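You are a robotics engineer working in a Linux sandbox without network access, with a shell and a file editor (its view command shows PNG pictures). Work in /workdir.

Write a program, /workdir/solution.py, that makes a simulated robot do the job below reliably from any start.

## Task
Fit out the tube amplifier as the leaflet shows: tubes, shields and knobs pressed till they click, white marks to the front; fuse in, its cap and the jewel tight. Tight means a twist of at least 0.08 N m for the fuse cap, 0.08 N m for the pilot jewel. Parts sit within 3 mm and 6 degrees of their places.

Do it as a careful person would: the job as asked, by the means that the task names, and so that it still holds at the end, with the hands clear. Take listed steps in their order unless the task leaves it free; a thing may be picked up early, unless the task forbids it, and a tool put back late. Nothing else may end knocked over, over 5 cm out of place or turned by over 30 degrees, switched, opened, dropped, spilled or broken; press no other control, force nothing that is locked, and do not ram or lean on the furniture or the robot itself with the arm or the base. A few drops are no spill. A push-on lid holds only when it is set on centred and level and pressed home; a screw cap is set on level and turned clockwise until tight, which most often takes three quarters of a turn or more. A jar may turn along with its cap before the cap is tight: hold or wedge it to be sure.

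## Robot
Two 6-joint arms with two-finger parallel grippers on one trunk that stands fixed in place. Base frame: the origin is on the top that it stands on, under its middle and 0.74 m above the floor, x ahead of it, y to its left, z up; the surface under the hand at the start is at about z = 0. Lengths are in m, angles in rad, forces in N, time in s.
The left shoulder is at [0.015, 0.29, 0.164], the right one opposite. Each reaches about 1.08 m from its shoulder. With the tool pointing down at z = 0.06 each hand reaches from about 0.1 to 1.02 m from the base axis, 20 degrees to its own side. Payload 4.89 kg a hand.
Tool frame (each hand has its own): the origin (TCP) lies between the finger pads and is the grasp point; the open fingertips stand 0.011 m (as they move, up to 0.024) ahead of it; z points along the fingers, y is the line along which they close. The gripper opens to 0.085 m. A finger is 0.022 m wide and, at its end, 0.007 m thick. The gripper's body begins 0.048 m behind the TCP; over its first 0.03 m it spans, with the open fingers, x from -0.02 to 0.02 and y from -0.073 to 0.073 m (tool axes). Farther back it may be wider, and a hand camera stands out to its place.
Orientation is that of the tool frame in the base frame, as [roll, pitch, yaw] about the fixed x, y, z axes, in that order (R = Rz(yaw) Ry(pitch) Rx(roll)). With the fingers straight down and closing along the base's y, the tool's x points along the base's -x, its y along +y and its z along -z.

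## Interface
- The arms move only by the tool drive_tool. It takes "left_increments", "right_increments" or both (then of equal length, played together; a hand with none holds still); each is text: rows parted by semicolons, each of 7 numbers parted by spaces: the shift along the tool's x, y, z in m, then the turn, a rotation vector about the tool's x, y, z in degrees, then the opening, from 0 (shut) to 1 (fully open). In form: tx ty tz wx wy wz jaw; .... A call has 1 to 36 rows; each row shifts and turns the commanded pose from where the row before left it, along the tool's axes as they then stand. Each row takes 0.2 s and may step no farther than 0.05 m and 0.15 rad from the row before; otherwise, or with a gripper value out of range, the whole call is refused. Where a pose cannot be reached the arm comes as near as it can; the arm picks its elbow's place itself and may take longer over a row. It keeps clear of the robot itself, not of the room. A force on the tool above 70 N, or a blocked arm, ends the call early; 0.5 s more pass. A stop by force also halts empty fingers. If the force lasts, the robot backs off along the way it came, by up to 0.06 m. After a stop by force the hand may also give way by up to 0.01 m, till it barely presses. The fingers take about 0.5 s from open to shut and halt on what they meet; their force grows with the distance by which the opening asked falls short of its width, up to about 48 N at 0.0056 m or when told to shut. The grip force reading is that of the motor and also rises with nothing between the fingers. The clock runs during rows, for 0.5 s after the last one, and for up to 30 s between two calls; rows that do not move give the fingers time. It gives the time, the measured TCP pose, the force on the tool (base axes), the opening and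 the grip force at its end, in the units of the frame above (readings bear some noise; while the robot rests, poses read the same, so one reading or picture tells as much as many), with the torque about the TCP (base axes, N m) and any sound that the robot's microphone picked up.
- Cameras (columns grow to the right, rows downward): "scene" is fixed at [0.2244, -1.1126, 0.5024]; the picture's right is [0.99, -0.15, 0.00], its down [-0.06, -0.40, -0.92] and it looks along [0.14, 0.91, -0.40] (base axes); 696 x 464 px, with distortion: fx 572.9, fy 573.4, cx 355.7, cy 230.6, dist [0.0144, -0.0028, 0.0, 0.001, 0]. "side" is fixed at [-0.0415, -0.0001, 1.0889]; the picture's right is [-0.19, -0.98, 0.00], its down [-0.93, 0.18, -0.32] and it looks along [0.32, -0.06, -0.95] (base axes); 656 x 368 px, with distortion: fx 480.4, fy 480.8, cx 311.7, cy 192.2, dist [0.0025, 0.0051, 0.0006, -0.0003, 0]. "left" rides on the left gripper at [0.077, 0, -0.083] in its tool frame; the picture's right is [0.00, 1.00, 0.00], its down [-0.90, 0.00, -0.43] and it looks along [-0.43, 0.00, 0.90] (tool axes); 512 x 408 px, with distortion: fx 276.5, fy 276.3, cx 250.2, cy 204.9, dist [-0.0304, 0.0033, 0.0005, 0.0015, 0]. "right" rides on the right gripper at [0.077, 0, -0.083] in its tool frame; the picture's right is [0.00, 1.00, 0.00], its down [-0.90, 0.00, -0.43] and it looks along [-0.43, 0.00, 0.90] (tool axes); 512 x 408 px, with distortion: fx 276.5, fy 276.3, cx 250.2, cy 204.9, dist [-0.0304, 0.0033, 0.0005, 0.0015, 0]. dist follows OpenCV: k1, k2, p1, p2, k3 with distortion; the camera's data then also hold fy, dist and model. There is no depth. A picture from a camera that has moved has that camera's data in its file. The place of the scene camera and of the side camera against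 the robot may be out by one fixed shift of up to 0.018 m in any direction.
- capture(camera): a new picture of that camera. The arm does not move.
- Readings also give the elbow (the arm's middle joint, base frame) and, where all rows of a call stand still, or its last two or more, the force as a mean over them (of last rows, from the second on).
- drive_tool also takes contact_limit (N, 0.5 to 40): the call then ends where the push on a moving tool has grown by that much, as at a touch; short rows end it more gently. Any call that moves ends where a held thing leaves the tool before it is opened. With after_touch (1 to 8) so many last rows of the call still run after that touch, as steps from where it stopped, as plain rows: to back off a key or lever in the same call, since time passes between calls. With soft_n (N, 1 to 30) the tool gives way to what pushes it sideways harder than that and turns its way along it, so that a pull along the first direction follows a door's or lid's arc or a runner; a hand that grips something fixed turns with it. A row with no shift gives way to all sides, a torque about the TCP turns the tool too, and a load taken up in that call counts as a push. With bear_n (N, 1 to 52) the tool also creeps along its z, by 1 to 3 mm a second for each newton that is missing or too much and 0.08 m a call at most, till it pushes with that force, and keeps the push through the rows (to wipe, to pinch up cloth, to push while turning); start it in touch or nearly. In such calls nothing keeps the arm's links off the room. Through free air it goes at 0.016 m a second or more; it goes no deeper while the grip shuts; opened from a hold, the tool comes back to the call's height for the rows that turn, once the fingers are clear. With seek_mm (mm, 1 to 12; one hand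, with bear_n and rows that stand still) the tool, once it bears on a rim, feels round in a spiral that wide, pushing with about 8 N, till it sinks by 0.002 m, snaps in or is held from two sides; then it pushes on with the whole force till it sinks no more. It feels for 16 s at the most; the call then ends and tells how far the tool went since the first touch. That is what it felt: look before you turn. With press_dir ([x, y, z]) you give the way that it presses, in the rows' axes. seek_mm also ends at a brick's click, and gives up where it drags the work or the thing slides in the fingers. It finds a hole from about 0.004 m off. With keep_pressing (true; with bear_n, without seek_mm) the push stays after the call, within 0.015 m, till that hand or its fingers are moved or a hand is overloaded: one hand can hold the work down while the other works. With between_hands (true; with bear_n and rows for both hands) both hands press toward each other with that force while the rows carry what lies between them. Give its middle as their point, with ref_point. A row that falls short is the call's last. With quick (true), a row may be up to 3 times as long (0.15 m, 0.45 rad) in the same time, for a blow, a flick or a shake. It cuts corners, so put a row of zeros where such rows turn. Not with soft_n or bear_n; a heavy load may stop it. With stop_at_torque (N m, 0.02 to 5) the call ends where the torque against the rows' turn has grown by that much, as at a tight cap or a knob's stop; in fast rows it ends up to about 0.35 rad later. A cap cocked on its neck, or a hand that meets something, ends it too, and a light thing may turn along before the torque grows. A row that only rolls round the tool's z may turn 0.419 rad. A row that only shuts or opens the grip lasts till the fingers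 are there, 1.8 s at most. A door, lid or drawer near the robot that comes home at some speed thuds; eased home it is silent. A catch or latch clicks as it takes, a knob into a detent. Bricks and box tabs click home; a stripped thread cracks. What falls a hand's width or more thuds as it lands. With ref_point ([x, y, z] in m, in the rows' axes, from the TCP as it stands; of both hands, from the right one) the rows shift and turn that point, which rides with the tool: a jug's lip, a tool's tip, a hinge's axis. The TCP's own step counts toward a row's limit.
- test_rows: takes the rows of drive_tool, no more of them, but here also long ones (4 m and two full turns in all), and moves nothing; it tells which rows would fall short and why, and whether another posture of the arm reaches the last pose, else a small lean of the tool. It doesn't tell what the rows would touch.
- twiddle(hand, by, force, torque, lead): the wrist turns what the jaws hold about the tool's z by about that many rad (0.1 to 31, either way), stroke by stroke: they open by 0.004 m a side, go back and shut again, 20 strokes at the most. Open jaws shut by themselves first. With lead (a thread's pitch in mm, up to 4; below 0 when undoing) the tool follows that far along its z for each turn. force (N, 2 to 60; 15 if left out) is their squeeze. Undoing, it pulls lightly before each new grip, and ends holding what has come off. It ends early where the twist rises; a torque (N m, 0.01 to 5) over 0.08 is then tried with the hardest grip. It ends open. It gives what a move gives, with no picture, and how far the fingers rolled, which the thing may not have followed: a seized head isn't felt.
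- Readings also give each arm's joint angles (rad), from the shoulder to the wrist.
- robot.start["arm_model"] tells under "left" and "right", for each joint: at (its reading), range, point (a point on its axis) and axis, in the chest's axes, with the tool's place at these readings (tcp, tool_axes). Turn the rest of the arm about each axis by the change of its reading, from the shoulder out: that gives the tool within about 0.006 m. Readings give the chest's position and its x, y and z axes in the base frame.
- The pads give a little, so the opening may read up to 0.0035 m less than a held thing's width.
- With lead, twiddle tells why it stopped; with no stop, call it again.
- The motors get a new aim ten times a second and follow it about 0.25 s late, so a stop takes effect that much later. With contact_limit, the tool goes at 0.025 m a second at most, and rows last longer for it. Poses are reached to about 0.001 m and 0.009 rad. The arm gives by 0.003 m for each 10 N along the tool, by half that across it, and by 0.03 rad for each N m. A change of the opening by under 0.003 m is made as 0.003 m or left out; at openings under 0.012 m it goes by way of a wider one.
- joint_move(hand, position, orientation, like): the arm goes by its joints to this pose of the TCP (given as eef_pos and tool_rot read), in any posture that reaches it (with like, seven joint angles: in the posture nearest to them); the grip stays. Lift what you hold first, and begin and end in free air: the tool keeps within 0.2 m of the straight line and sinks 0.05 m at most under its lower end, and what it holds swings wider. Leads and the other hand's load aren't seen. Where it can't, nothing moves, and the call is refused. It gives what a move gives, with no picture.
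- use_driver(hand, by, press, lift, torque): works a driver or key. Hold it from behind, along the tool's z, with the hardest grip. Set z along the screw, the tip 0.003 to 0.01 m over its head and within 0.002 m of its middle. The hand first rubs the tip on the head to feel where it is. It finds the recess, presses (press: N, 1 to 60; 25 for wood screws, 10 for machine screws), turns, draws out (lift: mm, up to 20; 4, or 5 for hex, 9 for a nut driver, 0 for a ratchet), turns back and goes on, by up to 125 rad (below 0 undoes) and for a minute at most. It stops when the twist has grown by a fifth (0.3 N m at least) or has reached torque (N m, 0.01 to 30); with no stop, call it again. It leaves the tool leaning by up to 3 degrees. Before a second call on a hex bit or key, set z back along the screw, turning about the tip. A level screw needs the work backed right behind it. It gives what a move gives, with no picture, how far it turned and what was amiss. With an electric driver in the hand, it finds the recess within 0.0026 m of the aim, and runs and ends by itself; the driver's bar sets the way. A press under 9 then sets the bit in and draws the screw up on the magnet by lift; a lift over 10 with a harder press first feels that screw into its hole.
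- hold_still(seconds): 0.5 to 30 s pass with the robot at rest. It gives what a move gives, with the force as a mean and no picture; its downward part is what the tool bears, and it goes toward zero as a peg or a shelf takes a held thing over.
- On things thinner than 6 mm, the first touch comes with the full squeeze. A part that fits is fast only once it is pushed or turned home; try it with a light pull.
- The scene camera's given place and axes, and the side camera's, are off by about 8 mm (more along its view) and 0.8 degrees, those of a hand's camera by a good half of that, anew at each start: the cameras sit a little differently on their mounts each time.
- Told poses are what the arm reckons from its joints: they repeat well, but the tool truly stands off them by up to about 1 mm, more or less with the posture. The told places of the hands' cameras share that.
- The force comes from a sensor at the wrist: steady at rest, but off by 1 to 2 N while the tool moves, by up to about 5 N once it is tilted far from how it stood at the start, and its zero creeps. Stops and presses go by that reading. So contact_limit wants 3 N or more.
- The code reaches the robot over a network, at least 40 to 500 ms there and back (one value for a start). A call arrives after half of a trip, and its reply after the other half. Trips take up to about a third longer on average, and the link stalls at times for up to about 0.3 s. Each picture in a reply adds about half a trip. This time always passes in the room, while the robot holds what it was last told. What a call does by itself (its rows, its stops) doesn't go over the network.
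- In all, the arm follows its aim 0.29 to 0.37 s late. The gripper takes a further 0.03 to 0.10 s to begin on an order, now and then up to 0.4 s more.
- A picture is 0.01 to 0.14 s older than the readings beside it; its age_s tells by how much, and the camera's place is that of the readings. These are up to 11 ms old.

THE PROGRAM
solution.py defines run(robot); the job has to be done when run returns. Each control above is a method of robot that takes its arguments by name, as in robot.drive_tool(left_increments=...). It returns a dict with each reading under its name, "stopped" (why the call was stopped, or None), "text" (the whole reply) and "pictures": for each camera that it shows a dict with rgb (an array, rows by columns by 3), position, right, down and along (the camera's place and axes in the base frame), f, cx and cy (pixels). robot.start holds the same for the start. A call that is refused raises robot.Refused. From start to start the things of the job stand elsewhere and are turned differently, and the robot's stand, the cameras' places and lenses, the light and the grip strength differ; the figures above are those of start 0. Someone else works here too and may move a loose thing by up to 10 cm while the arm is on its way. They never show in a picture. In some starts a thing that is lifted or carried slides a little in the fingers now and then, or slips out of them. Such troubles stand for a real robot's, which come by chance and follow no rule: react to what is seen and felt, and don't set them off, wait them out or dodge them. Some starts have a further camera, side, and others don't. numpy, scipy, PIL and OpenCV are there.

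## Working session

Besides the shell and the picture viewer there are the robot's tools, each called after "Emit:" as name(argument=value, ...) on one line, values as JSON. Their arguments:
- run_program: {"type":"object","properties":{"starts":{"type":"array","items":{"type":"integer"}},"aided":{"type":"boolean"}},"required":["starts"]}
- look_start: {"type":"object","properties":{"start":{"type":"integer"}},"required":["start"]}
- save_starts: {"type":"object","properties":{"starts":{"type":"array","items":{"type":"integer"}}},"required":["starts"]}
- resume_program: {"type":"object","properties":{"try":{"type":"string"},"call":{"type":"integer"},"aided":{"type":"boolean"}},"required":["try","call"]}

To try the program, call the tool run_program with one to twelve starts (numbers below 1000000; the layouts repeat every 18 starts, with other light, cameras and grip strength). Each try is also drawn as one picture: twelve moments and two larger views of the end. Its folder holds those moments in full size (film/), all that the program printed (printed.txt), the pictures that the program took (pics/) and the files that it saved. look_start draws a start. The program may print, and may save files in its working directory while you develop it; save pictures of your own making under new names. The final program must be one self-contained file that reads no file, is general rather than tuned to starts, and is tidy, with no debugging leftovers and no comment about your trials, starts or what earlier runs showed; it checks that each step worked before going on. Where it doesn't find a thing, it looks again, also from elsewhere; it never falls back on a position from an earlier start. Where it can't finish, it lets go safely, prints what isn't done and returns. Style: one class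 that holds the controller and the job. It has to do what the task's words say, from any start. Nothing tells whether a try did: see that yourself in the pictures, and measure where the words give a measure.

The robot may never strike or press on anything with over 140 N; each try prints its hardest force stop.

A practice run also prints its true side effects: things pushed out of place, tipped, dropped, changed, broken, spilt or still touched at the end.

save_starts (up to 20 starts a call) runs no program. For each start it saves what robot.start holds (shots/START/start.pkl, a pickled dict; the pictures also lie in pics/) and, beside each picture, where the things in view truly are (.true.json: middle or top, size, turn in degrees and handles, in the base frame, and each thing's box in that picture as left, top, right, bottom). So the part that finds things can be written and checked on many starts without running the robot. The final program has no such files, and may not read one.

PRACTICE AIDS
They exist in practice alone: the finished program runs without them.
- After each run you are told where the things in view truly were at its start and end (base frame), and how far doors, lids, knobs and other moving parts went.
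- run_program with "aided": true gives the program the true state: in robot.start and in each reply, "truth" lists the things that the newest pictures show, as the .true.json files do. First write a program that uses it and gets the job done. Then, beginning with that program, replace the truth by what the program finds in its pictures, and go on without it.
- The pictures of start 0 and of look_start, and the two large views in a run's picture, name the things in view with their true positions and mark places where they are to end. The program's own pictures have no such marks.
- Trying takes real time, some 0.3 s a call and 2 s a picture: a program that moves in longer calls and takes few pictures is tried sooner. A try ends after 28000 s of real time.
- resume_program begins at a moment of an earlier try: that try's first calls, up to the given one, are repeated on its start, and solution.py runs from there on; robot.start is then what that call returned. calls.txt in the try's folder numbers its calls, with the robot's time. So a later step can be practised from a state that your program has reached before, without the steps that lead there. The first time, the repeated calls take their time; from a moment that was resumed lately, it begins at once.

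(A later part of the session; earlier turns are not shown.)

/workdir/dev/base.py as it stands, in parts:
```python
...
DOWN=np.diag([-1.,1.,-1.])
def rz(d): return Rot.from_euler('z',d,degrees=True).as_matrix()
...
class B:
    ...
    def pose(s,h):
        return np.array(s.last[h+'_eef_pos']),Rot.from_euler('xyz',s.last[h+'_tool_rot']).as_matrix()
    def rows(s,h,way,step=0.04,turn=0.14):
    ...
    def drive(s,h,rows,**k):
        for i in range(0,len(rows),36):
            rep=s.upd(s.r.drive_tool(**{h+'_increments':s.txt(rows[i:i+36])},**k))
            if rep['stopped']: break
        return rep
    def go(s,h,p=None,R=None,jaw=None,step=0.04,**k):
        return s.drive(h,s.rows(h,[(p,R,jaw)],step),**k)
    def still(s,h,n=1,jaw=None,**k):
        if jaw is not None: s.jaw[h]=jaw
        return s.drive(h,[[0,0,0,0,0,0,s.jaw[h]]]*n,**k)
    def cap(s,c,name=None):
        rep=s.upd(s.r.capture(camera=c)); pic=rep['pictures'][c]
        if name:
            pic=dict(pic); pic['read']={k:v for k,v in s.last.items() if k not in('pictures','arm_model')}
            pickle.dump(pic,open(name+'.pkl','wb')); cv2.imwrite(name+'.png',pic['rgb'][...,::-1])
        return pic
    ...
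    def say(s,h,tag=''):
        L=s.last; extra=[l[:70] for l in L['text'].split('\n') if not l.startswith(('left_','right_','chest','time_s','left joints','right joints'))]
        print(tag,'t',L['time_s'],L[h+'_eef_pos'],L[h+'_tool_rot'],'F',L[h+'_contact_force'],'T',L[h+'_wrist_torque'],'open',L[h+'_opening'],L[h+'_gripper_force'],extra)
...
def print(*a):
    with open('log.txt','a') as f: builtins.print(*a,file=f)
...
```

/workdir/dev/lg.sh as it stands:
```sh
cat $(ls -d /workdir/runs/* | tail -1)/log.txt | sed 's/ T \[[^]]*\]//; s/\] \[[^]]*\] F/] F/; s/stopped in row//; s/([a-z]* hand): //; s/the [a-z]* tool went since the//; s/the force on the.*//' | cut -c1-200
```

```bash
cd /workdir; for r in 009_start7 010_start7 011_start7; do echo == $r; cat runs/$r/log.txt | sed 's/ T \[[^]]*\]//; s/\] \[[^]]*\] F/] F/; s/stopped in row//; s/([a-z]* hand): //; s/the [a-z]* tool went since the//; s/the force on the.*//' | cut -c1-170 | head -90; done
```

```text
== 009_start7
pull t 158.2 [0.3078, 0.0572, 0.1446] F [0.6, 0.1, -0.5] open 0.0299 49.7 []
touch 0.056 90 t 166.9 [0.309, 0.0568, 0.1295] F [-0.4, -0.2, 0.5] open 0.0299 49.4 [" 13 
 bear t 169.4 [0.309, 0.0565, 0.1292] F [-4.8, -6.1, 26.7] open 0.0299 49.8 []
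    [0.309, 0.057, 0.102] -90.0 0 [0.074, 0.129]
 pull t 172.2 [0.3086, 0.0565, 0.1502] F [-0.1, 0.1, -0.2] open 0.0299 50.4 []
touch 0.056 -90 t 183.3 [0.3083, 0.0568, 0.1292] F [-0.4, -0.2, 0.2] open 0.0299 49.3 [" 13 
 bear t 185.7 [0.3082, 0.0568, 0.1289] F [-4.9, -6.2, 29.5] open 0.0299 49.8 []
    [0.308, 0.056, 0.102] 90.0 0 [0.074, 0.129]
 pull t 188.6 [0.308, 0.0567, 0.1493] F [-0.5, -0.2, -0.3] open 0.0299 49.2 []
touch 0 0 t 200.0 [0.3086, 0.0006, 0.1306] F [-0.6, 0.1, 1.2] open 0.0299 49.3 [" 13 
 bear t 202.4 [0.308, 0.0006, 0.1289] F [-8.1, -4.8, 28.6] open 0.0299 50.1 ['heard: snap']
    [0.309, 0.0, 0.102] -180.0 0 [0.074, 0.129]
 pull t 205.3 [0.3085, 0.0004, 0.1495] F [-0.3, 0.0, -0.4] open 0.0299 49.7 ['heard: pop']
touch 0 90 t 214.1 [0.3089, 0.0003, 0.1304] F [-0.9, 0.0, 1.3] open 0.0299 49.8 [" 13 
 bear t 216.6 [0.3083, 0.0005, 0.1286] F [-5.4, -5.5, 28.6] open 0.0299 49.8 ['heard: snap']
    [0.309, 0.001, 0.102] -90.0 1 [0.074, 0.129]
 pull t 219.4 [0.3094, 0.0001, 0.1494] F [-0.3, 0.1, -0.6] open 0.0299 49.6 ['heard: pop']
touch 0 45 t 229.2 [0.3085, 0.0008, 0.1302] F [-0.8, -0.7, 0.8] open 0.0299 49.7 [" 13 
 bear t 231.7 [0.3085, 0.0008, 0.1282] F [-6.0, -8.5, 28.4] open 0.0299 49.9 ['heard: snap']
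    [0.309, 0.001, 0.102] -134.0 1 [0.074, 0.129]
 pull t 234.5 [0.3086, 0.0019, 0.1497] F [0.2, -0.1, -0.8] open 0.0299 49.6 ['heard: pop']
touch -0.056 0 t 244.8 [0.3085, -0.0553, 0.1297] F [0.3, 0.1, 1.2] open 0.0299 49.8 [" 13 
 bear t 247.2 [0.3086, -0.0551, 0.1281] F [-5.4, -1.7, 28.4] open 0.0299 50.3 ['heard: snap']
    [0.309, -0.056, 0.102] -180.0 1 [0.074, 0.129]
 pull t 250.1 [0.3083, -0.0555, 0.1497] F [-0.5, -0.2, -0.8] open 0.0299 49.9 ['heard: pop']
touch -0.056 90 t 258.8 [0.3089, -0.0554, 0.1293] F [-0.2, 0.1, 0.6] open 0.0299 49.7 [" 13 
 bear t 261.2 [0.3086, -0.0554, 0.1278] F [-6.3, -4.8, 29.4] open 0.0299 49.5 ['heard: snap']
    [0.309, -0.056, 0.102] -89.0 0 [0.074, 0.129]
 pull t 264.0 [0.3082, -0.0562, 0.1495] F [-0.6, -0.4, -0.6] open 0.0299 49.3 ['heard: pop']
== 010_start7
rectifier tube grip t 14.4 [0.2606, 0.3047, 0.0808] F [-0.3, 0.3, 0.4] open 0.0288 49.7 []
 touch t 23.0 [0.366, 0.0561, 0.1351] F [0.2, 0.0, 1.2] open 0.0288 49.3 [' 11 
 seek t 31.9 [0.3669, 0.0557, 0.1335] F [0.4, -0.6, 0.8] open 0.0288 49.2 [' first touch: [0.0009, -0.0001, -0.0012]', 'heard: snap', ' 2 it sank and bears again, or is h
 open t 34.8 [0.367, 0.0557, 0.1335] F [0.0, -0.1, 0.1] open 0.0385 0.0 []
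 up t 36.3 [0.3657, 0.0561, 0.2202] F [-0.1, -0.2, -0.4] open 0.0385 0.0 []
    [0.366, 0.056, 0.105] -91.0 0 [0.067, 0.143]
power tube grip t 44.0 [0.3244, 0.3046, 0.0948] F [0.0, -0.3, -0.1] open 0.0299 49.5 []
 touch t 52.3 [0.3662, -0.0002, 0.1605] F [0.4, 0.0, -0.5] open 0.0299 50.0 [' 8 
 seek t 63.1 [0.3646, -0.0008, 0.1471] F [0.1, 3.5, -0.5] open 0.0299 49.6 [' first touch: [-0.0015, -0.0008, -0.002]', 'heard: snap', ' 2 it sank and bears again, or is 
 open t 66.5 [0.3646, -0.0008, 0.147] F [0.2, -0.3, -0.2] open 0.0385 0.0 []
 up t 67.9 [0.3668, -0.002, 0.2209] F [0.1, -0.1, -0.2] open 0.0385 0.1 []
    [0.366, 0.0, 0.113] -90.0 0 [0.067, 0.159]
power tube grip t 75.4 [0.3894, 0.3051, 0.0949] F [-0.2, 0.1, 0.4] open 0.0299 50.3 []
 touch t 84.0 [0.3652, -0.0567, 0.1597] F [0.2, 0.3, -0.5] open 0.0299 50.0 [' 8 
 seek t 102.1 [0.3637, -0.0549, 0.149] F [3.4, -5.5, 8.7] open 0.0299 49.7 [' first touch: [-0.0016, 0.0016, 0.0]']
 bear t 104.5 [0.3657, -0.056, 0.1478] F [6.2, -7.6, 27.8] open 0.0299 50.0 ['heard: snap']
 open t 108.3 [0.3656, -0.0561, 0.1478] F [-0.1, -0.5, -0.2] open 0.0385 0.1 []
 up t 109.6 [0.363, -0.053, 0.2071] F [0.1, -0.1, -0.5] open 0.0385 0.1 []
    [0.366, -0.056, 0.113] -90.0 0 [0.067, 0.159]
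preamp tube grip t 117.2 [0.2599, 0.2348, 0.0624] F [-0.1, 0.0, 1.0] open 0.0209 50.0 []
 touch t 125.6 [0.3079, 0.0554, 0.1201] F [0.1, -0.5, 0.9] open 0.0209 49.4 [' 12 
 seek t 132.4 [0.3076, 0.056, 0.1191] F [1.7, -2.0, 0.3] open 0.0209 50.0 [' first touch: [-0.0006, 0.0007, -0.0011]', 'heard: snap', ' 2 it sank and bears again, or is h
 open t 135.3 [0.3075, 0.056, 0.1191] F [0.0, -0.6, -0.2] open 0.0292 0.1 []
 up t 136.8 [0.3071, 0.0563, 0.2201] F [0.1, -0.6, -0.5] open 0.0292 0.0 []
    [0.308, 0.056, 0.096] -90.0 0 [0.068, 0.124]
preamp tube grip t 143.9 [0.3251, 0.2346, 0.062] F [-0.4, -0.5, 0.6] open 0.0209 49.8 []
 touch t 152.8 [0.3082, 0.0003, 0.1199] F [0.0, -0.2, 1.4] open 0.0209 49.9 [' 12 
 seek t 161.0 [0.3085, -0.0012, 0.1187] F [-1.7, 1.5, 1.0] open 0.0209 50.0 [' first touch: [0.0003, -0.0011, -0.0011]', 'heard: snap', ' 2 it sank and bears again, or is
 open t 164.1 [0.3086, -0.0011, 0.1184] F [0.1, 0.0, -0.2] open 0.0292 0.1 []
 up t 165.5 [0.3077, 0.0003, 0.2204] F [0.2, -0.6, -0.4] open 0.0292 0.0 []
    [0.308, 0.0, 0.096] -90.0 0 [0.068, 0.124]
preamp tube grip t 172.9 [0.39, 0.2341, 0.0624] F [-0.1, -0.2, 0.6] open 0.0209 49.8 []
 touch t 181.6 [0.3087, -0.0562, 0.1284] F [0.4, -0.1, -0.7] open 0.0209 49.8 [' 10 
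 seek t 188.7 [0.3065, -0.0564, 0.1187] F [1.3, 1.3, -1.1] open 0.0209 49.4 [' first touch: [-0.0022, 0.0001, -0.0011]', 'heard: snap', ' 2 it sank and bears again, or is
 open t 191.6 [0.3063, -0.0574, 0.1198] F [-0.2, -0.1, -0.6] open 0.0292 0.0 []
 up t 193.1 [0.308, -0.0558, 0.22] F [-0.3, -0.2, -0.5] open 0.0292 0.0 []
    [0.308, -0.056, 0.096] -90.0 0 [0.068, 0.124]
tube shield grip t 205.9 [0.2937, -0.2253, 0.0681] F [0.0, -0.1, 0.1] open 0.0295 49.7 []
 touch t 217.1 [0.3083, 0.0562, 0.1301] F [-0.2, -0.2, 0.8] open 0.0295 49.4 [' 24 
 seek t 224.3 [0.3094, 0.0571, 0.1294] F [-0.6, -0.1, 1.6] open 0.0295 50.1 [' first touch: [0.0011, 0.001, -0.0004]', ' 2 it sank and bears again, or is held fro']
 bear t 226.8 [0.3095, 0.0571, 0.1292] F [-5.3, -5.8, 27.0] open 0.0299 49.3 []
 open t 230.2 [0.3095, 0.0571, 0.1291] F [-0.4, 0.1, -0.4] open 0.0385 0.2 []
 up t 231.7 [0.3081, 0.0556, 0.2096] F [0.0, 0.3, -0.3] open 0.0385 0.1 []
    [0.308, 0.057, 0.102] -90.0 0 [0.074, 0.129]
tube shield grip t 239.4 [0.3589, -0.2252, 0.0686] F [0.2, -0.2, -0.2] open 0.0 40.7 []
 touch t 249.0 [0.3094, 0.0008, 0.1482] F [0.0, -0.1, 1.2] open 0.0 40.4 [' 18 
 seek t 266.5 [0.3102, 0.0048, 0.1482] F [-1.9, -1.4, 8.3] open 0.0 40.7 [' first touch: [0.0007, 0.0039, -0.0001]']
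 bear t 268.9 [0.3103, 0.005, 0.1481] F [-5.6, -5.4, 28.4] open 0.0 40.3 []
 open t 272.7 [0.3104, 0.005, 0.1483] F [-0.1, -0.1, -0.3] open 0.0382 0.1 []
 up t 273.9 [0.3072, -0.0013, 0.2095] F [-0.3, 0.0, -0.5] open 0.0382 0.1 []
    [0.308, 0.057, 0.102] -90.0 0 [0.074, 0.129]
tube shield grip t 281.9 [0.4251, -0.2247, 0.0678] F [0.1, 0.1, 0.2] open 0.0295 49.8 []
 touch t 292.9 [0.3079, -0.056, 0.1299] F [0.1, -0.1, 0.3] open 0.0295 49.6 [' 24 
 seek t 299.8 [0.3075, -0.0543, 0.1296] F [-0.1, 0.4, 0.5] open 0.0299 49.7 [' first touch: [-0.0006, 0.0016, -0.0002]', ' 2 it sank and bears again, or is held fro']
 bear t 302.3 [0.3075, -0.0542, 0.1294] F [-6.5, -5.7, 29.1] open 0.0299 49.7 []
 open t 305.7 [0.3076, -0.0541, 0.1294] F [0.3, 0.0, -0.2] open 0.0385 0.1 []
 up t 307.2 [0.3077, -0.0561, 0.2098] F [0.3, 0.3, -0.4] open 0.0385 0.2 []
    [0.308, -0.055, 0.102] -91.0 0 [0.074, 0.129]
== 011_start7
start t 211.4 [0.3087, 0.0559, 0.195] F [-0.4, 0.2, 0.2] open 0.0295 49.3 ['taken']
A t 214.6 [0.3071, 0.0563, 0.1452] F [0.2, 0.6, -0.3] open 0.0295 49.3 []
 creep t 219.4 [0.3069, 0.0563, 0.1416] F [-0.3, -0.2, 3.0] open 0.0295 50.3 []
 creep t 222.3 [0.3078, 0.0558, 0.1297] F [0.3, -2.7, 10.0] open 0.0295 50.4 []
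    [0.307, 0.056, 0.102] -90.0 0 [0.074, 0.129]
 pull t 225.3 [0.3072, 0.056, 0.1608] F [0.3, -0.1, -0.3] open 0.0295 49.4 []
 back t 226.3 [0.3082, 0.0557, 0.1504] F [0.1, 0.4, -0.1] open 0.0295 49.5 []
B t 229.0 [0.3082, 0.0556, 0.1341] F [-0.4, -0.1, -0.4] open 0.0295 49.6 []
 step t 230.2 [0.308, 0.0557, 0.1332] F [-0.8, -0.3, 0.0] open 0.0295 50.2 []
 step t 231.5 [0.3082, 0.0557, 0.132] F [-0.3, -0.2, 0.4] open 0.0295 49.3 []
 step t 232.7 [0.3082, 0.0557, 0.131] F [-0.4, 0.4, 0.3] open 0.0295 49.3 []
 step t 234.0 [0.3082, 0.0557, 0.13] F [0.0, 0.2, 0.2] open 0.0295 50.1 []
 step t 235.2 [0.3083, 0.0558, 0.1299] F [-0.3, -0.4, 2.5] open 0.0295 49.9 []
 step t 236.5 [0.3084, 0.0558, 0.1299] F [-0.5, -0.9, 5.1] open 0.0295 50.1 []
 twist t 244.5 [0.3086, 0.0564, 0.1242] F [-1.3, -1.7, 12.4] open 0.0299 50.4 []
    [0.308, 0.055, 0.102] -64.0 0 [0.074, 0.129]
 pull t 247.6 [0.3082, 0.056, 0.1541] F [-0.1, 0.1, -0.8] open 0.0299 49.5 []
 back t 249.0 [0.3078, 0.0557, 0.1399] F [-0.2, 0.1, 0.0] open 0.0299 49.9 []
C t 249.0 [0.3078, 0.0557, 0.1399] F [-0.2, 0.1, 0.0] open 0.0299 49.9 []
 let go t 250.5 [0.3079, 0.0557, 0.1399] F [-0.2, 0.0, -0.1] open 0.0385 0.0 []
    [0.308, 0.057, 0.102] -90.0 0 [0.074, 0.129]
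 touch t 255.6 [0.3087, 0.0562, 0.1528] F [-0.3, 0.3, 0.5] open 0.0 40.0 [' 8 
 bear t 258.5 [0.3084, 0.0562, 0.1523] F [-5.1, -5.8, 29.0] open 0.0 39.8 []
 bear t 262.3 [0.3084, 0.0564, 0.1522] F [-8.3, -10.9, 52.8] open 0.0 40.1 []
    [0.308, 0.057, 0.101] -91.0 0 [0.074, 0.129]
 grip t 268.5 [0.308, 0.0562, 0.1298] F [-0.2, 0.0, 0.4] open 0.0295 50.1 []
 pull t 271.2 [0.3079, 0.0559, 0.1656] F [-0.2, -0.1, -0.9] open 0.0295 49.8 []
 back t 272.4 [0.3081, 0.0559, 0.2197] F [-0.1, -0.1, -0.3] open 0.0295 49.0 []
look0 err [ 0.2 -0.3  0.1] [ 0.03  0.12 -0.08] [0.841, -0.119, 0.0, 2.299, 2.417, 1.827, 0.81]
```

```bash
cd /workdir
cat > dev/e8.py <<'EOF'
def truth(b,name,near=None,cam='side'):
    if cam: b.cap(cam)
    ts=[t for t in b.last['truth'] if t['name']==name]
    if near is not None: ts.sort(key=lambda t:np.linalg.norm(np.array(t['centre'][:2])-near[:2]))
    return ts
def run(robot):
    b=B(robot); T0=robot.start['truth']
    o=np.array([t for t in T0 if t['name']=='rectifier tube'][0]['centre'])*[1,1,0]
    A=o+[0.05,-0.305,0]; Z=0.22
    for h,sg in(('left',1),('right',-1)):
        p,R=b.pose(h); b.drive(h,b.rows(h,[([p[0],p[1],0.38],DOWN,1),([0.45,sg*0.62,0.38],DOWN,1)]))
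    h='left'
    def over(c,z,R,jaw=None):
        p,_=b.pose(h); b.drive(h,b.rows(h,[([p[0],p[1],Z],None,None),([c[0],c[1],Z],R,jaw),([c[0],c[1],z],R,None)]))
    def pick(name,c,zg,w,yaw=0):
        R=rz(yaw)@DOWN; over(c,zg+0.05,R,(w+0.02)/0.085); c=truth(b,name,c,h)[0]['centre']
        b.go(h,[c[0],c[1],zg+0.04],R); b.go(h,[c[0],c[1],zg],R,step=0.01); b.still(h,1,0); b.say(h,name+' grip'); b.go(h,[c[0],c[1],zg+0.03],R,step=0.01)
    def show(name,s):
        t=truth(b,name,s,h)[0]; print('   ',t['centre'],t['yaw'],t['tilt'],t['foot_top_z'])
    def let(w,name,s):
        b.still(h,2,(w+0.008)/0.085); q,R=b.pose(h); b.go(h,q+[0,0,0.05],R); show(name,s)
    def thumb(name,s,top):
        b.go(h,[s[0],s[1],top+0.04],DOWN,jaw=0); b.still(h,2); b.go(h,[s[0],s[1],top+0.01],DOWN,step=0.003,contact_limit=4); b.say(h,' touch')
        for F in (15,22,30,38,46):
            r=b.still(h,8,bear_n=F); b.say(h,' bear %d'%F)
            if 'snap' in r['text']: break
        q,R=b.pose(h); b.go(h,q+[0,0,0.05],R,jaw=None); show(name,s)
    S=[A+[-0.002,0.056-0.056*k,0] for k in range(3)]; T=[o+[0.065*k,-0.07,0] for k in range(3)]
    for k,(yaw,how) in enumerate(((0,'thumb'),(0,'bear'),(60,'seek'))):
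        print('tube',k,yaw,how); s=S[k]; pick('preamp tube',T[k],0.062,0.021,-yaw); R=DOWN
        over(s,0.145,R); b.go(h,[s[0],s[1],0.1],R,step=0.003,contact_limit=4); b.say(h,' touch')
        if how=='seek': b.still(h,2,bear_n=28,seek_mm=4); b.say(h,' seek')
        elif b.pose(h)[0][2]>0.124: b.still(h,2,bear_n=8,seek_mm=4); b.say(h,' seek8')
        if how=='bear': b.still(h,10,bear_n=28); b.say(h,' bear')
        let(0.021,'preamp tube',s)
        if how=='thumb': thumb('preamp tube',s,0.126)
    for k in range(3):
        s=S[k]; pick('tube shield',o+[0.033+0.066*k,-0.53,0],0.068,0.03)
        over(s,0.19,DOWN); b.go(h,[s[0],s[1],0.11],DOWN,step=0.003,contact_limit=4); b.say(h,' touch')
        if b.pose(h)[0][2]>0.136: b.still(h,2,bear_n=8,seek_mm=4); b.say(h,' seek')
        let(0.03,'tube shield',s); thumb('tube shield',s,0.13)
EOF
cat dev/base.py dev/e8.py > solution.py
```

```text
(no output)
```

Emit:
run_program(starts=[7,16], aided=true)

```text
start 7: the program ran to its end; ended at 202 s after 105 calls; force stops 0; side effects: none; picture: runs/014_start7/film.png
truly, at the start (base frame, m): rectifier tube middle [0.26, 0.305, 0.052], turned -40.0 degrees; power tube middle [0.39, 0.305, 0.06], turned -150.0 degrees; power tube middle [0.325, 0.305, 0.06], turned -65.0 degrees; preamp tube middle [0.39, 0.235, 0.04], turned -90.0 degrees; tube shield middle [0.425, -0.225, 0.04], turned -90.0 degrees; preamp tube middle [0.325, 0.235, 0.04], turned -90.0 degrees; tube shield middle [0.359, -0.225, 0.04], turned -90.0 degrees; preamp tube middle [0.26, 0.235, 0.04], turned -90.0 degrees; tube shield middle [0.293, -0.225, 0.04], turned -90.0 degrees; fuse cap middle [0.367, -0.3, 0.025], turned -90.0 degrees; pilot jewel middle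 [0.329, -0.348, 0.023], turned -111.0 degrees; amplifier knob middle [0.225, -0.225, 0.022], turned -55.0 degrees; amplifier knob middle [0.31, -0.3, 0.022], turned -140.0 degrees; amplifier knob middle [0.249, -0.3, 0.022], turned -20.0 degrees; amplifier knob middle [0.188, -0.3, 0.022], turned -110.0 degrees; amplifier leaflet middle [0.592, -0.424, 0.133], turned -89.0 degrees
truly, at the end (base frame, m): rectifier tube middle [0.26, 0.305, 0.052], turned -40.0 degrees; power tube middle [0.39, 0.305, 0.06], turned -150.0 degrees; power tube middle [0.325, 0.305, 0.06], turned -65.0 degrees; preamp tube middle [0.308, -0.057, 0.096], turned -30.0 degrees; tube shield middle [0.308, -0.056, 0.102], turned -90.0 degrees; preamp tube middle [0.308, -0.001, 0.096], turned -90.0 degrees; tube shield middle [0.308, -0.001, 0.102], turned -90.0 degrees; preamp tube middle [0.309, 0.055, 0.096], turned -90.0 degrees; tube shield middle [0.309, 0.056, 0.102], turned -90.0 degrees; fuse cap middle [0.367, -0.3, 0.025], turned -90.0 degrees; pilot jewel middle [0.329, -0.348, 0.023], turned -111.0 degrees; amplifier knob middle [0.225, -0.225, 0.022], turned -55.0 degrees; amplifier knob middle [0.31, -0.3, 0.022], turned -140.0 degrees; amplifier knob middle [0.249, -0.3, 0.022], turned -20.0 degrees; amplifier knob middle [0.188, -0.3, 0.022], turned -110.0 degrees; tube amplifier chassis middle [0.31, -0.001, 0.07], turned -90.0 degrees

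start 16: the program ran to its end; ended at 189 s after 106 calls; force stops 0; side effects: none; picture: runs/014_start16/film.png
truly, at the start (base frame, m): glass fuse middle [0.245, 0.285, 0.028], turned -90.0 degrees; rectifier tube middle [0.31, 0.355, 0.052], turned -40.0 degrees; power tube middle [0.44, 0.355, 0.06], turned -150.0 degrees; power tube middle [0.375, 0.355, 0.06], turned -65.0 degrees; preamp tube middle [0.44, 0.285, 0.04], turned -90.0 degrees; tube shield middle [0.475, -0.175, 0.04], turned -90.0 degrees; preamp tube middle [0.375, 0.285, 0.04], turned -90.0 degrees; tube shield middle [0.409, -0.175, 0.04], turned -90.0 degrees; preamp tube middle [0.31, 0.285, 0.04], turned -90.0 degrees; tube shield middle [0.343, -0.175, 0.04], turned -90.0 degrees; fuse cap middle [0.417, -0.276, 0.025], turned 114.0 degrees; pilot jewel middle [0.45, -0.218, 0.023], turned 177.0 degrees; amplifier knob middle [0.258, -0.185, 0.022], turned 175.0 degrees; amplifier knob middle [0.36, -0.25, 0.022], turned -140.0 degrees; amplifier knob middle [0.299, -0.25, 0.022], turned -20.0 degrees; amplifier knob middle [0.238, -0.25, 0.022], turned -110.0 degrees
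truly, at the end (base frame, m): rectifier tube middle [0.31, 0.355, 0.052], turned -40.0 degrees; power tube middle [0.44, 0.355, 0.06], turned -150.0 degrees; power tube middle [0.375, 0.355, 0.06], turned -65.0 degrees; preamp tube middle [0.359, -0.006, 0.096], turned -30.0 degrees; tube shield middle [0.358, -0.006, 0.102], turned -90.0 degrees; preamp tube middle [0.359, 0.05, 0.096], turned -90.0 degrees; tube shield middle [0.359, 0.05, 0.102], turned -90.0 degrees; preamp tube middle [0.359, 0.106, 0.096], turned -90.0 degrees; tube shield middle [0.358, 0.106, 0.102], turned -90.0 degrees; fuse cap middle [0.417, -0.276, 0.025], turned 114.0 degrees; pilot jewel middle [0.45, -0.218, 0.023], turned 177.0 degrees; amplifier knob middle [0.258, -0.185, 0.022], turned 175.0 degrees; amplifier knob middle [0.36, -0.25, 0.022], turned -140.0 degrees; amplifier knob middle [0.299, -0.25, 0.022], turned -20.0 degrees; amplifier knob middle [0.238, -0.25, 0.022], turned -110.0 degrees; tube amplifier chassis middle [0.361, 0.05, 0.07], turned -90.0 degrees
```

```bash
cd /workdir; for r in $(ls -d runs/* | tail -2); do echo == $r; cat $r/log.txt | sed 's/ T \[[^]]*\]//; s/\] \[[^]]*\] F/] F/; s/stopped in row//; s/([a-z]* hand): //; s/the [a-z]* tool went since the//; s/the force on the.*//; s/open [0-9.]* [0-9.]*//' | cut -c1-150 ; done
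```

```text
== runs/014_start16
tube 0 0 thumb
preamp tube grip t 14.5 [0.31, 0.2852, 0.0621] F [0.2, -0.1, 0.8]  []
 touch t 21.5 [0.3581, 0.1056, 0.1196] F [0.2, 0.0, 1.4]  [' 11 
    [0.358, 0.106, 0.098] -90.0 0 [0.07, 0.126]
 touch t 29.1 [0.3581, 0.1062, 0.1498] F [0.1, 0.6, 1.5]  [' 8 
 bear 15 t 31.4 [0.3592, 0.1056, 0.1489] F [-0.3, 0.8, 14.9]  []
 bear 22 t 33.9 [0.3589, 0.1056, 0.1483] F [-3.9, 3.0, 21.7]  ['heard: snap']
    [0.358, 0.106, 0.096] -90.0 0 [0.068, 0.124]
tube 1 0 bear
preamp tube grip t 41.7 [0.375, 0.2854, 0.0621] F [0.3, 0.0, 1.1]  []
 touch t 49.0 [0.358, 0.0496, 0.1194] F [0.0, 0.3, 0.8]  [' 11 
 bear t 51.7 [0.3576, 0.0497, 0.1184] F [-10.1, 3.6, 29.3]  ['heard: snap']
    [0.358, 0.05, 0.096] -90.0 0 [0.068, 0.124]
tube 2 60 seek
preamp tube grip t 62.4 [0.4403, 0.2847, 0.062] F [0.1, 0.1, 0.8]  []
 touch t 70.3 [0.3579, -0.0062, 0.1195] F [0.3, 0.1, 1.2]  [' 11 
 seek t 76.6 [0.3566, -0.0071, 0.1185] F [0.8, 1.2, 1.0]  [' first touch: [-0.0016, -0.0011, -0.0011]', 'heard: snap', ' 2 it sank and bears again, or
    [0.358, -0.006, 0.096] -30.0 0 [0.068, 0.124]
tube shield grip t 86.7 [0.3433, -0.1754, 0.0677] F [0.0, 0.3, 0.4]  []
 touch t 96.8 [0.3579, 0.1064, 0.1301] F [0.4, 0.3, 1.1]  [' 23 
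    [0.357, 0.107, 0.102] -90.0 0 [0.074, 0.129]
 touch t 103.9 [0.3581, 0.1061, 0.1529] F [0.3, 0.2, 0.9]  [' 8 
 bear 15 t 106.2 [0.3581, 0.1061, 0.1526] F [-2.5, 2.2, 14.0]  []
 bear 22 t 108.6 [0.3582, 0.1061, 0.1525] F [-4.3, 3.1, 21.7]  []
 bear 30 t 110.9 [0.3585, 0.1058, 0.1522] F [-6.5, 4.6, 31.6]  []
 bear 38 t 113.3 [0.3585, 0.1058, 0.1522] F [-5.2, 4.1, 38.7]  []
 bear 46 t 115.6 [0.3586, 0.1058, 0.1521] F [-6.7, 5.2, 46.6]  []
    [0.358, 0.106, 0.102] -90.0 0 [0.074, 0.129]
tube shield grip t 123.9 [0.4085, -0.175, 0.0687] F [0.3, 0.3, 0.4]  []
 touch t 133.2 [0.3587, 0.0497, 0.1321] F [0.3, -0.3, 1.3]  [' 22 
    [0.359, 0.05, 0.103] -90.0 0 [0.075, 0.13]
 touch t 140.2 [0.3582, 0.0498, 0.1541] F [0.1, 0.4, 1.3]  [' 8 
 bear 15 t 142.6 [0.3585, 0.0491, 0.1539] F [-2.0, 1.2, 15.4]  []
 bear 22 t 144.9 [0.3587, 0.0491, 0.1538] F [-2.7, 1.5, 20.6]  []
 bear 30 t 147.3 [0.3588, 0.049, 0.1535] F [-2.9, 1.0, 29.5]  []
 bear 38 t 149.7 [0.3586, 0.0491, 0.1525] F [-8.0, 3.4, 38.0]  ['heard: snap']
    [0.358, 0.05, 0.102] -90.0 0 [0.074, 0.129]
tube shield grip t 159.0 [0.475, -0.175, 0.0677] F [0.7, 0.4, 0.3]  []
 touch t 168.6 [0.3584, -0.0067, 0.1301] F [0.9, 0.2, 0.7]  [' 22 
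    [0.358, -0.006, 0.102] -90.0 0 [0.074, 0.129]
 touch t 176.0 [0.3581, -0.006, 0.1529] F [0.5, 0.2, 1.7]  [' 8 
 bear 15 t 178.3 [0.3582, -0.006, 0.1526] F [-2.1, 2.7, 15.4]  []
 bear 22 t 180.7 [0.3582, -0.006, 0.1525] F [-3.1, 4.1, 20.6]  []
 bear 30 t 183.1 [0.3584, -0.0061, 0.1524] F [-4.8, 5.6, 29.8]  []
 bear 38 t 185.4 [0.3586, -0.0063, 0.1524] F [-6.6, 7.2, 37.2]  []
 bear 46 t 187.8 [0.3586, -0.0061, 0.1521] F [-8.0, 8.5, 44.8]  []
    [0.358, -0.006, 0.102] -90.0 0 [0.074, 0.129]
== runs/014_start7
tube 0 0 thumb
preamp tube grip t 16.1 [0.26, 0.2354, 0.062] F [-0.2, -0.3, 1.5]  []
 touch t 23.6 [0.308, 0.056, 0.1201] F [0.0, -0.4, 1.3]  [' 10 
    [0.308, 0.056, 0.098] -90.0 0 [0.07, 0.126]
 touch t 31.8 [0.3086, 0.0561, 0.1501] F [0.1, 0.0, 1.2]  [' 7 
 bear 15 t 34.3 [0.3097, 0.055, 0.1496] F [-0.7, 0.4, 14.6]  []
 bear 22 t 36.7 [0.3088, 0.0557, 0.1489] F [-2.9, 0.9, 22.8]  ['heard: snap']
    [0.308, 0.056, 0.096] -90.0 0 [0.068, 0.124]
tube 1 0 bear
preamp tube grip t 45.6 [0.3244, 0.2349, 0.0626] F [0.2, -0.2, 0.8]  []
 touch t 52.6 [0.3081, -0.0002, 0.1281] F [-0.5, -0.2, -0.1]  [' 8 
 seek8 t 58.3 [0.3069, -0.0012, 0.1204] F [0.5, -0.3, 0.7]  [' first touch: [-0.0012, -0.0012, 0.0002]', ' 2 it sank and bears again, or is held from'
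 bear t 61.2 [0.3069, -0.0008, 0.119] F [-5.6, 7.4, 28.6]  ['heard: snap']
    [0.308, 0.0, 0.096] -90.0 0 [0.068, 0.124]
tube 2 60 seek
preamp tube grip t 73.1 [0.3902, 0.2354, 0.0626] F [-0.1, 0.2, 1.1]  []
 touch t 81.0 [0.3086, -0.0566, 0.1203] F [-0.5, -0.1, 1.4]  [' 10 
 seek t 87.8 [0.3066, -0.0562, 0.1192] F [2.1, -1.5, -0.4]  [' first touch: [-0.0018, 0.0006, -0.0011]', 'heard: snap', ' 2 it sank and bears again, o
    [0.308, -0.056, 0.096] -30.0 0 [0.068, 0.124]
tube shield grip t 98.5 [0.2925, -0.2246, 0.0676] F [-0.3, -0.1, 0.5]  []
 touch t 109.0 [0.3087, 0.0558, 0.1292] F [0.1, -0.4, 1.0]  [' 23 
    [0.309, 0.056, 0.102] -90.0 0 [0.074, 0.129]
 touch t 116.8 [0.3086, 0.0557, 0.1535] F [0.1, -0.5, 0.7]  [' 8 
 bear 15 t 119.2 [0.3088, 0.0557, 0.1531] F [-2.9, 1.5, 13.5]  []
 bear 22 t 121.7 [0.3088, 0.0555, 0.153] F [-4.3, 2.8, 21.2]  []
 bear 30 t 124.1 [0.3086, 0.0558, 0.153] F [-7.3, 2.3, 31.1]  []
 bear 38 t 126.6 [0.3087, 0.0555, 0.1529] F [-7.4, 5.8, 36.6]  []
 bear 46 t 129.1 [0.3086, 0.0556, 0.1528] F [-9.5, 7.4, 46.8]  []
    [0.309, 0.056, 0.102] -90.0 0 [0.074, 0.129]
tube shield grip t 138.7 [0.3588, -0.2253, 0.0678] F [0.1, -1.1, 0.8]  []
 touch t 148.6 [0.3086, -0.0002, 0.1309] F [0.0, -0.6, 0.6]  [' 22 
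    [0.308, 0.0, 0.103] -90.0 0 [0.075, 0.13]
 touch t 156.9 [0.3088, -0.0001, 0.1551] F [-0.1, -0.4, 1.0]  [' 8 
 bear 15 t 159.4 [0.3088, -0.0007, 0.1544] F [-1.3, 1.0, 13.8]  []
 bear 22 t 161.8 [0.3084, -0.0005, 0.1535] F [-2.7, 1.4, 19.9]  ['heard: snap']
    [0.308, 0.0, 0.102] -90.0 0 [0.074, 0.129]
tube shield grip t 170.9 [0.4254, -0.225, 0.0688] F [-0.2, -0.5, -0.1]  []
 touch t 180.6 [0.3083, -0.0565, 0.1303] F [0.0, -0.1, 0.3]  [' 22 
    [0.308, -0.056, 0.102] -90.0 0 [0.074, 0.129]
 touch t 188.4 [0.3083, -0.0563, 0.1535] F [-0.4, -0.6, 0.4]  [' 8 
 bear 15 t 190.9 [0.3083, -0.0563, 0.1532] F [0.4, 2.0, 14.1]  []
 bear 22 t 193.3 [0.3083, -0.0563, 0.1531] F [-1.1, 3.7, 21.2]  []
 bear 30 t 195.8 [0.3083, -0.0564, 0.153] F [-2.5, 5.2, 28.5]  []
 bear 38 t 198.2 [0.3083, -0.0565, 0.153] F [-3.8, 7.0, 37.9]  []
 bear 46 t 200.7 [0.3083, -0.0566, 0.153] F [-5.5, 9.2, 47.7]  []
    [0.308, -0.056, 0.102] -90.0 0 [0.074, 0.129]
```

```bash
cd /workdir
cat > dev/e9.py <<'EOF'
def truth(b,name,near=None,cam='side'):
    if cam: b.cap(cam)
    ts=[t for t in b.last['truth'] if t['name']==name]
    if near is not None: ts.sort(key=lambda t:np.linalg.norm(np.array(t['centre'][:2])-near[:2]))
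    return ts
def run(robot):
    b=B(robot); T0=robot.start['truth']
    o=np.array([t for t in T0 if t['name']=='rectifier tube'][0]['centre'])*[1,1,0]
    A=o+[0.05,-0.305,0]; Z=0.22
    for h,sg in(('left',1),('right',-1)):
        p,R=b.pose(h); b.drive(h,b.rows(h,[([p[0],p[1],0.38],DOWN,1),([0.45,sg*0.62,0.38],DOWN,1)]))
    h='left'
    def over(c,z,R,jaw=None):
        p,_=b.pose(h); b.drive(h,b.rows(h,[([p[0],p[1],Z],None,None),([c[0],c[1],Z],R,jaw),([c[0],c[1],z],R,None)]))
    def pick(name,c,zg,w,yaw=0):
        R=rz(yaw)@DOWN; over(c,zg+0.05,R,(w+0.02)/0.085); c=truth(b,name,c,h)[0]['centre']
        b.go(h,[c[0],c[1],zg+0.04],R); b.go(h,[c[0],c[1],zg],R,step=0.01); b.still(h,1,0); b.go(h,[c[0],c[1],zg+0.03],R,step=0.01)
    def show(name,s):
        t=truth(b,name,s,h)[0]; print('   ',t['centre'],t['yaw'],t['tilt'],t['foot_top_z'])
    def let(w,name,s):
        b.still(h,2,(w+0.008)/0.085); q,R=b.pose(h); b.go(h,q+[0,0,0.05],R)
    def thumb(name,s,top):
        b.go(h,[s[0],s[1],top+0.04],DOWN,jaw=0); b.still(h,2); b.go(h,[s[0],s[1],top+0.01],DOWN,step=0.003,contact_limit=4)
        r=b.still(h,10,bear_n=28); b.say(h,' thumb')
        q,R=b.pose(h); b.go(h,q+[0,0,0.05],R,jaw=None)
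    S=[A+[-0.002,0.056-0.056*k,0] for k in range(3)]; T=[o+[0.065*k,-0.07,0] for k in range(3)]
    plan=((0,'bear'),(1,'thumb'),(2,'bear')) if o[0]>0.3 else ((1,'bear'),(2,'bear'),(0,'bear'))
    for k,(t,how) in enumerate(plan):
        print('socket',k+1,'tube',t+1,how); s=S[k]; pick('preamp tube',T[t],0.062,0.021); R=DOWN
        over(s,0.145,R); b.go(h,[s[0],s[1],0.1],R,step=0.003,contact_limit=4)
        if b.pose(h)[0][2]>0.124: b.still(h,2,bear_n=8,seek_mm=4); b.say(h,' seek8')
        if how=='bear': b.still(h,10,bear_n=28); b.say(h,' bear')
        let(0.021,'preamp tube',s)
        if how=='thumb': thumb('preamp tube',s,0.126)
    for j in range(3):
        c=o+[0.033+0.066*j,-0.53,0]; pick('tube shield',c,0.068,0.03)
        for k in range(3):
            s=S[k]; over(s,0.19,DOWN); b.go(h,[s[0],s[1],0.145],DOWN,step=0.01,contact_limit=5); b.go(h,[s[0],s[1],0.11],DOWN,step=0.003,contact_limit=4)
            if b.pose(h)[0][2]>0.136: b.still(h,2,bear_n=8,seek_mm=4); b.say(h,' seek')
            b.still(h,3,bear_n=6,keep_pressing=True)
            print('shield',j+1,'socket',k+1,b.pose(h)[0]); show('tube shield',s)
        over(c,0.07,DOWN); let(0.03,'tube shield',c)
EOF
cat dev/base.py dev/e9.py > solution.py
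```

```text
(no output)
```

Emit:
run_program(starts=[7,16], aided=true)

```text
start 7: the program ran to its end; ended at 203 s after 107 calls; force stops 0; side effects: none; picture: runs/015_start7/film.png
truly, at the start (base frame, m): rectifier tube middle [0.26, 0.305, 0.052], turned -40.0 degrees; power tube middle [0.39, 0.305, 0.06], turned -150.0 degrees; power tube middle [0.325, 0.305, 0.06], turned -65.0 degrees; preamp tube middle [0.39, 0.235, 0.04], turned -90.0 degrees; tube shield middle [0.425, -0.225, 0.04], turned -90.0 degrees; preamp tube middle [0.325, 0.235, 0.04], turned -90.0 degrees; tube shield middle [0.359, -0.225, 0.04], turned -90.0 degrees; preamp tube middle [0.26, 0.235, 0.04], turned -90.0 degrees; tube shield middle [0.293, -0.225, 0.04], turned -90.0 degrees; fuse cap middle [0.367, -0.3, 0.025], turned -90.0 degrees; pilot jewel middle [0.329, -0.348, 0.023], turned -111.0 degrees; amplifier knob middle [0.225, -0.225, 0.022], turned -55.0 degrees; amplifier knob middle [0.31, -0.3, 0.022], turned -140.0 degrees; amplifier knob middle [0.249, -0.3, 0.022], turned -20.0 degrees; amplifier knob middle [0.188, -0.3, 0.022], turned -110.0 degrees; amplifier leaflet middle [0.592, -0.424, 0.133], turned -89.0 degrees
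truly, at the end (base frame, m): rectifier tube middle [0.26, 0.305, 0.052], turned -40.0 degrees; power tube middle [0.39, 0.305, 0.06], turned -150.0 degrees; power tube middle [0.325, 0.305, 0.06], turned -65.0 degrees; preamp tube middle [0.308, 0.0, 0.096], turned -89.0 degrees; tube shield middle [0.424, -0.224, 0.04], turned -90.0 degrees; preamp tube middle [0.308, 0.056, 0.096], turned -90.0 degrees; tube shield middle [0.359, -0.224, 0.04], turned -90.0 degrees; preamp tube middle [0.308, -0.056, 0.096], turned -91.0 degrees; tube shield middle [0.294, -0.225, 0.04], turned -90.0 degrees; fuse cap middle [0.367, -0.3, 0.025], turned -90.0 degrees; pilot jewel middle [0.329, -0.348, 0.023], turned -111.0 degrees; amplifier knob middle [0.225, -0.225, 0.022], turned -55.0 degrees; amplifier knob middle [0.31, -0.3, 0.022], turned -140.0 degrees; amplifier knob middle [0.249, -0.3, 0.022], turned -20.0 degrees; amplifier knob middle [0.188, -0.3, 0.022], turned -110.0 degrees; tube amplifier chassis middle [0.31, 0.0, 0.07], turned -90.0 degrees

start 16: the program ran to its end; ended at 194 s after 111 calls; force stops 0; side effects: none; picture: runs/015_start16/film.png
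truly, at the start (base frame, m): glass fuse middle [0.245, 0.285, 0.028], turned -90.0 degrees; rectifier tube middle [0.31, 0.355, 0.052], turned -40.0 degrees; power tube middle [0.44, 0.355, 0.06], turned -150.0 degrees; power tube middle [0.375, 0.355, 0.06], turned -65.0 degrees; preamp tube middle [0.44, 0.285, 0.04], turned -90.0 degrees; tube shield middle [0.475, -0.175, 0.04], turned -90.0 degrees; preamp tube middle [0.375, 0.285, 0.04], turned -90.0 degrees; tube shield middle [0.409, -0.175, 0.04], turned -90.0 degrees; preamp tube middle [0.31, 0.285, 0.04], turned -90.0 degrees; tube shield middle [0.343, -0.175, 0.04], turned -90.0 degrees; fuse cap middle [0.417, -0.276, 0.025], turned 114.0 degrees; pilot jewel middle [0.45, -0.218, 0.023], turned 177.0 degrees; amplifier knob middle [0.258, -0.185, 0.022], turned 175.0 degrees; amplifier knob middle [0.36, -0.25, 0.022], turned -140.0 degrees; amplifier knob middle [0.299, -0.25, 0.022], turned -20.0 degrees; amplifier knob middle [0.238, -0.25, 0.022], turned -110.0 degrees
truly, at the end (base frame, m): rectifier tube middle [0.31, 0.355, 0.052], turned -40.0 degrees; power tube middle [0.44, 0.355, 0.06], turned -150.0 degrees; power tube middle [0.375, 0.355, 0.06], turned -65.0 degrees; preamp tube middle [0.358, -0.006, 0.096], turned -89.0 degrees; tube shield middle [0.476, -0.174, 0.04], turned -90.0 degrees; preamp tube middle [0.358, 0.05, 0.096], turned -89.0 degrees; tube shield middle [0.41, -0.175, 0.04], turned -90.0 degrees; preamp tube middle [0.358, 0.106, 0.096], turned -90.0 degrees; tube shield middle [0.344, -0.175, 0.04], turned -90.0 degrees; fuse cap middle [0.417, -0.276, 0.025], turned 114.0 degrees; pilot jewel middle [0.45, -0.218, 0.023], turned 177.0 degrees; amplifier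 knob middle [0.258, -0.185, 0.022], turned 175.0 degrees; amplifier knob middle [0.36, -0.25, 0.022], turned -140.0 degrees; amplifier knob middle [0.299, -0.25, 0.022], turned -20.0 degrees; amplifier knob middle [0.238, -0.25, 0.022], turned -110.0 degrees; amplifier leaflet middle [0.637, -0.319, 0.133], turned -90.0 degrees
```

```bash
cd /workdir; for r in $(ls -d runs/* | tail -2); do echo == $r; cat $r/log.txt | sed 's/ T \[[^]]*\]//; s/\] \[[^]]*\] F/] F/; s/stopped in row//; s/([a-z]* hand): //; s/the [a-z]* tool went since the//; s/the force on the.*//; s/open [0-9.]* [0-9.]*//' | cut -c1-150 ; done
```

```text
== runs/015_start16
socket 1 tube 1 bear
 bear t 25.3 [0.3577, 0.1056, 0.1183] F [-8.2, 1.2, 30.0]  ['heard: snap']
socket 2 tube 2 thumb
 thumb t 53.1 [0.3589, 0.0497, 0.1483] F [-2.4, 3.2, 27.8]  ['heard: snap']
socket 3 tube 3 bear
 bear t 71.6 [0.3582, -0.0066, 0.1181] F [-8.4, 6.8, 28.8]  ['heard: snap']
shield 1 socket 1 [0.3579 0.106  0.1304]
    [0.358, 0.106, 0.102] -90.0 0 [0.074, 0.129]
shield 1 socket 2 [0.3585 0.0498 0.1304]
    [0.358, 0.05, 0.102] -90.0 0 [0.074, 0.129]
shield 1 socket 3 [ 0.3577 -0.0063  0.1318]
    [0.358, -0.006, 0.103] -90.0 1 [0.075, 0.131]
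shield 2 socket 1 [0.3583 0.106  0.1307]
    [0.358, 0.106, 0.102] -90.0 0 [0.074, 0.129]
shield 2 socket 2 [0.3581 0.0494 0.1318]
    [0.359, 0.05, 0.103] -90.0 0 [0.075, 0.13]
shield 2 socket 3 [ 0.3577 -0.0055  0.1304]
    [0.358, -0.005, 0.102] -90.0 0 [0.074, 0.129]
shield 3 socket 1 [0.3583 0.1054 0.1314]
    [0.358, 0.106, 0.103] -90.0 1 [0.075, 0.131]
shield 3 socket 2 [0.3588 0.0504 0.13  ]
    [0.358, 0.051, 0.102] -90.0 0 [0.074, 0.129]
shield 3 socket 3 [ 0.3583 -0.0058  0.1302]
    [0.358, -0.005, 0.102] -90.0 0 [0.074, 0.129]
== runs/015_start7
socket 1 tube 2 bear
 bear t 26.7 [0.3084, 0.0557, 0.1175] F [-5.3, 4.7, 27.5]  ['heard: snap']
socket 2 tube 3 bear
 bear t 48.1 [0.3079, -0.0002, 0.1188] F [-9.1, 6.6, 29.8]  ['heard: snap']
socket 3 tube 1 bear
 bear t 70.2 [0.308, -0.0565, 0.119] F [-1.7, 1.2, 26.9]  ['heard: snap']
shield 1 socket 1 [0.3082 0.0554 0.1297]
    [0.308, 0.056, 0.102] -90.0 0 [0.074, 0.129]
shield 1 socket 2 [3.085e-01 3.000e-04 1.296e-01]
    [0.308, 0.001, 0.102] -89.0 1 [0.074, 0.129]
shield 1 socket 3 [ 0.3083 -0.0564  0.131 ]
    [0.308, -0.056, 0.103] -90.0 0 [0.075, 0.13]
shield 2 socket 1 [0.3079 0.056  0.1292]
    [0.308, 0.056, 0.102] -90.0 1 [0.074, 0.129]
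shield 2 socket 2 [ 3.082e-01 -2.000e-04  1.304e-01]
    [0.308, 0.0, 0.103] -90.0 0 [0.075, 0.13]
shield 2 socket 3 [ 0.3079 -0.056   0.129 ]
    [0.308, -0.056, 0.102] -90.0 0 [0.074, 0.129]
shield 3 socket 1 [0.3081 0.0558 0.1304]
    [0.308, 0.056, 0.103] -90.0 0 [0.075, 0.13]
shield 3 socket 2 [ 3.083e-01 -2.000e-04  1.291e-01]
    [0.308, 0.0, 0.102] -90.0 0 [0.074, 0.129]
shield 3 socket 3 [ 0.3083 -0.0564  0.129 ]
    [0.308, -0.056, 0.102] -90.0 0 [0.074, 0.129]
```

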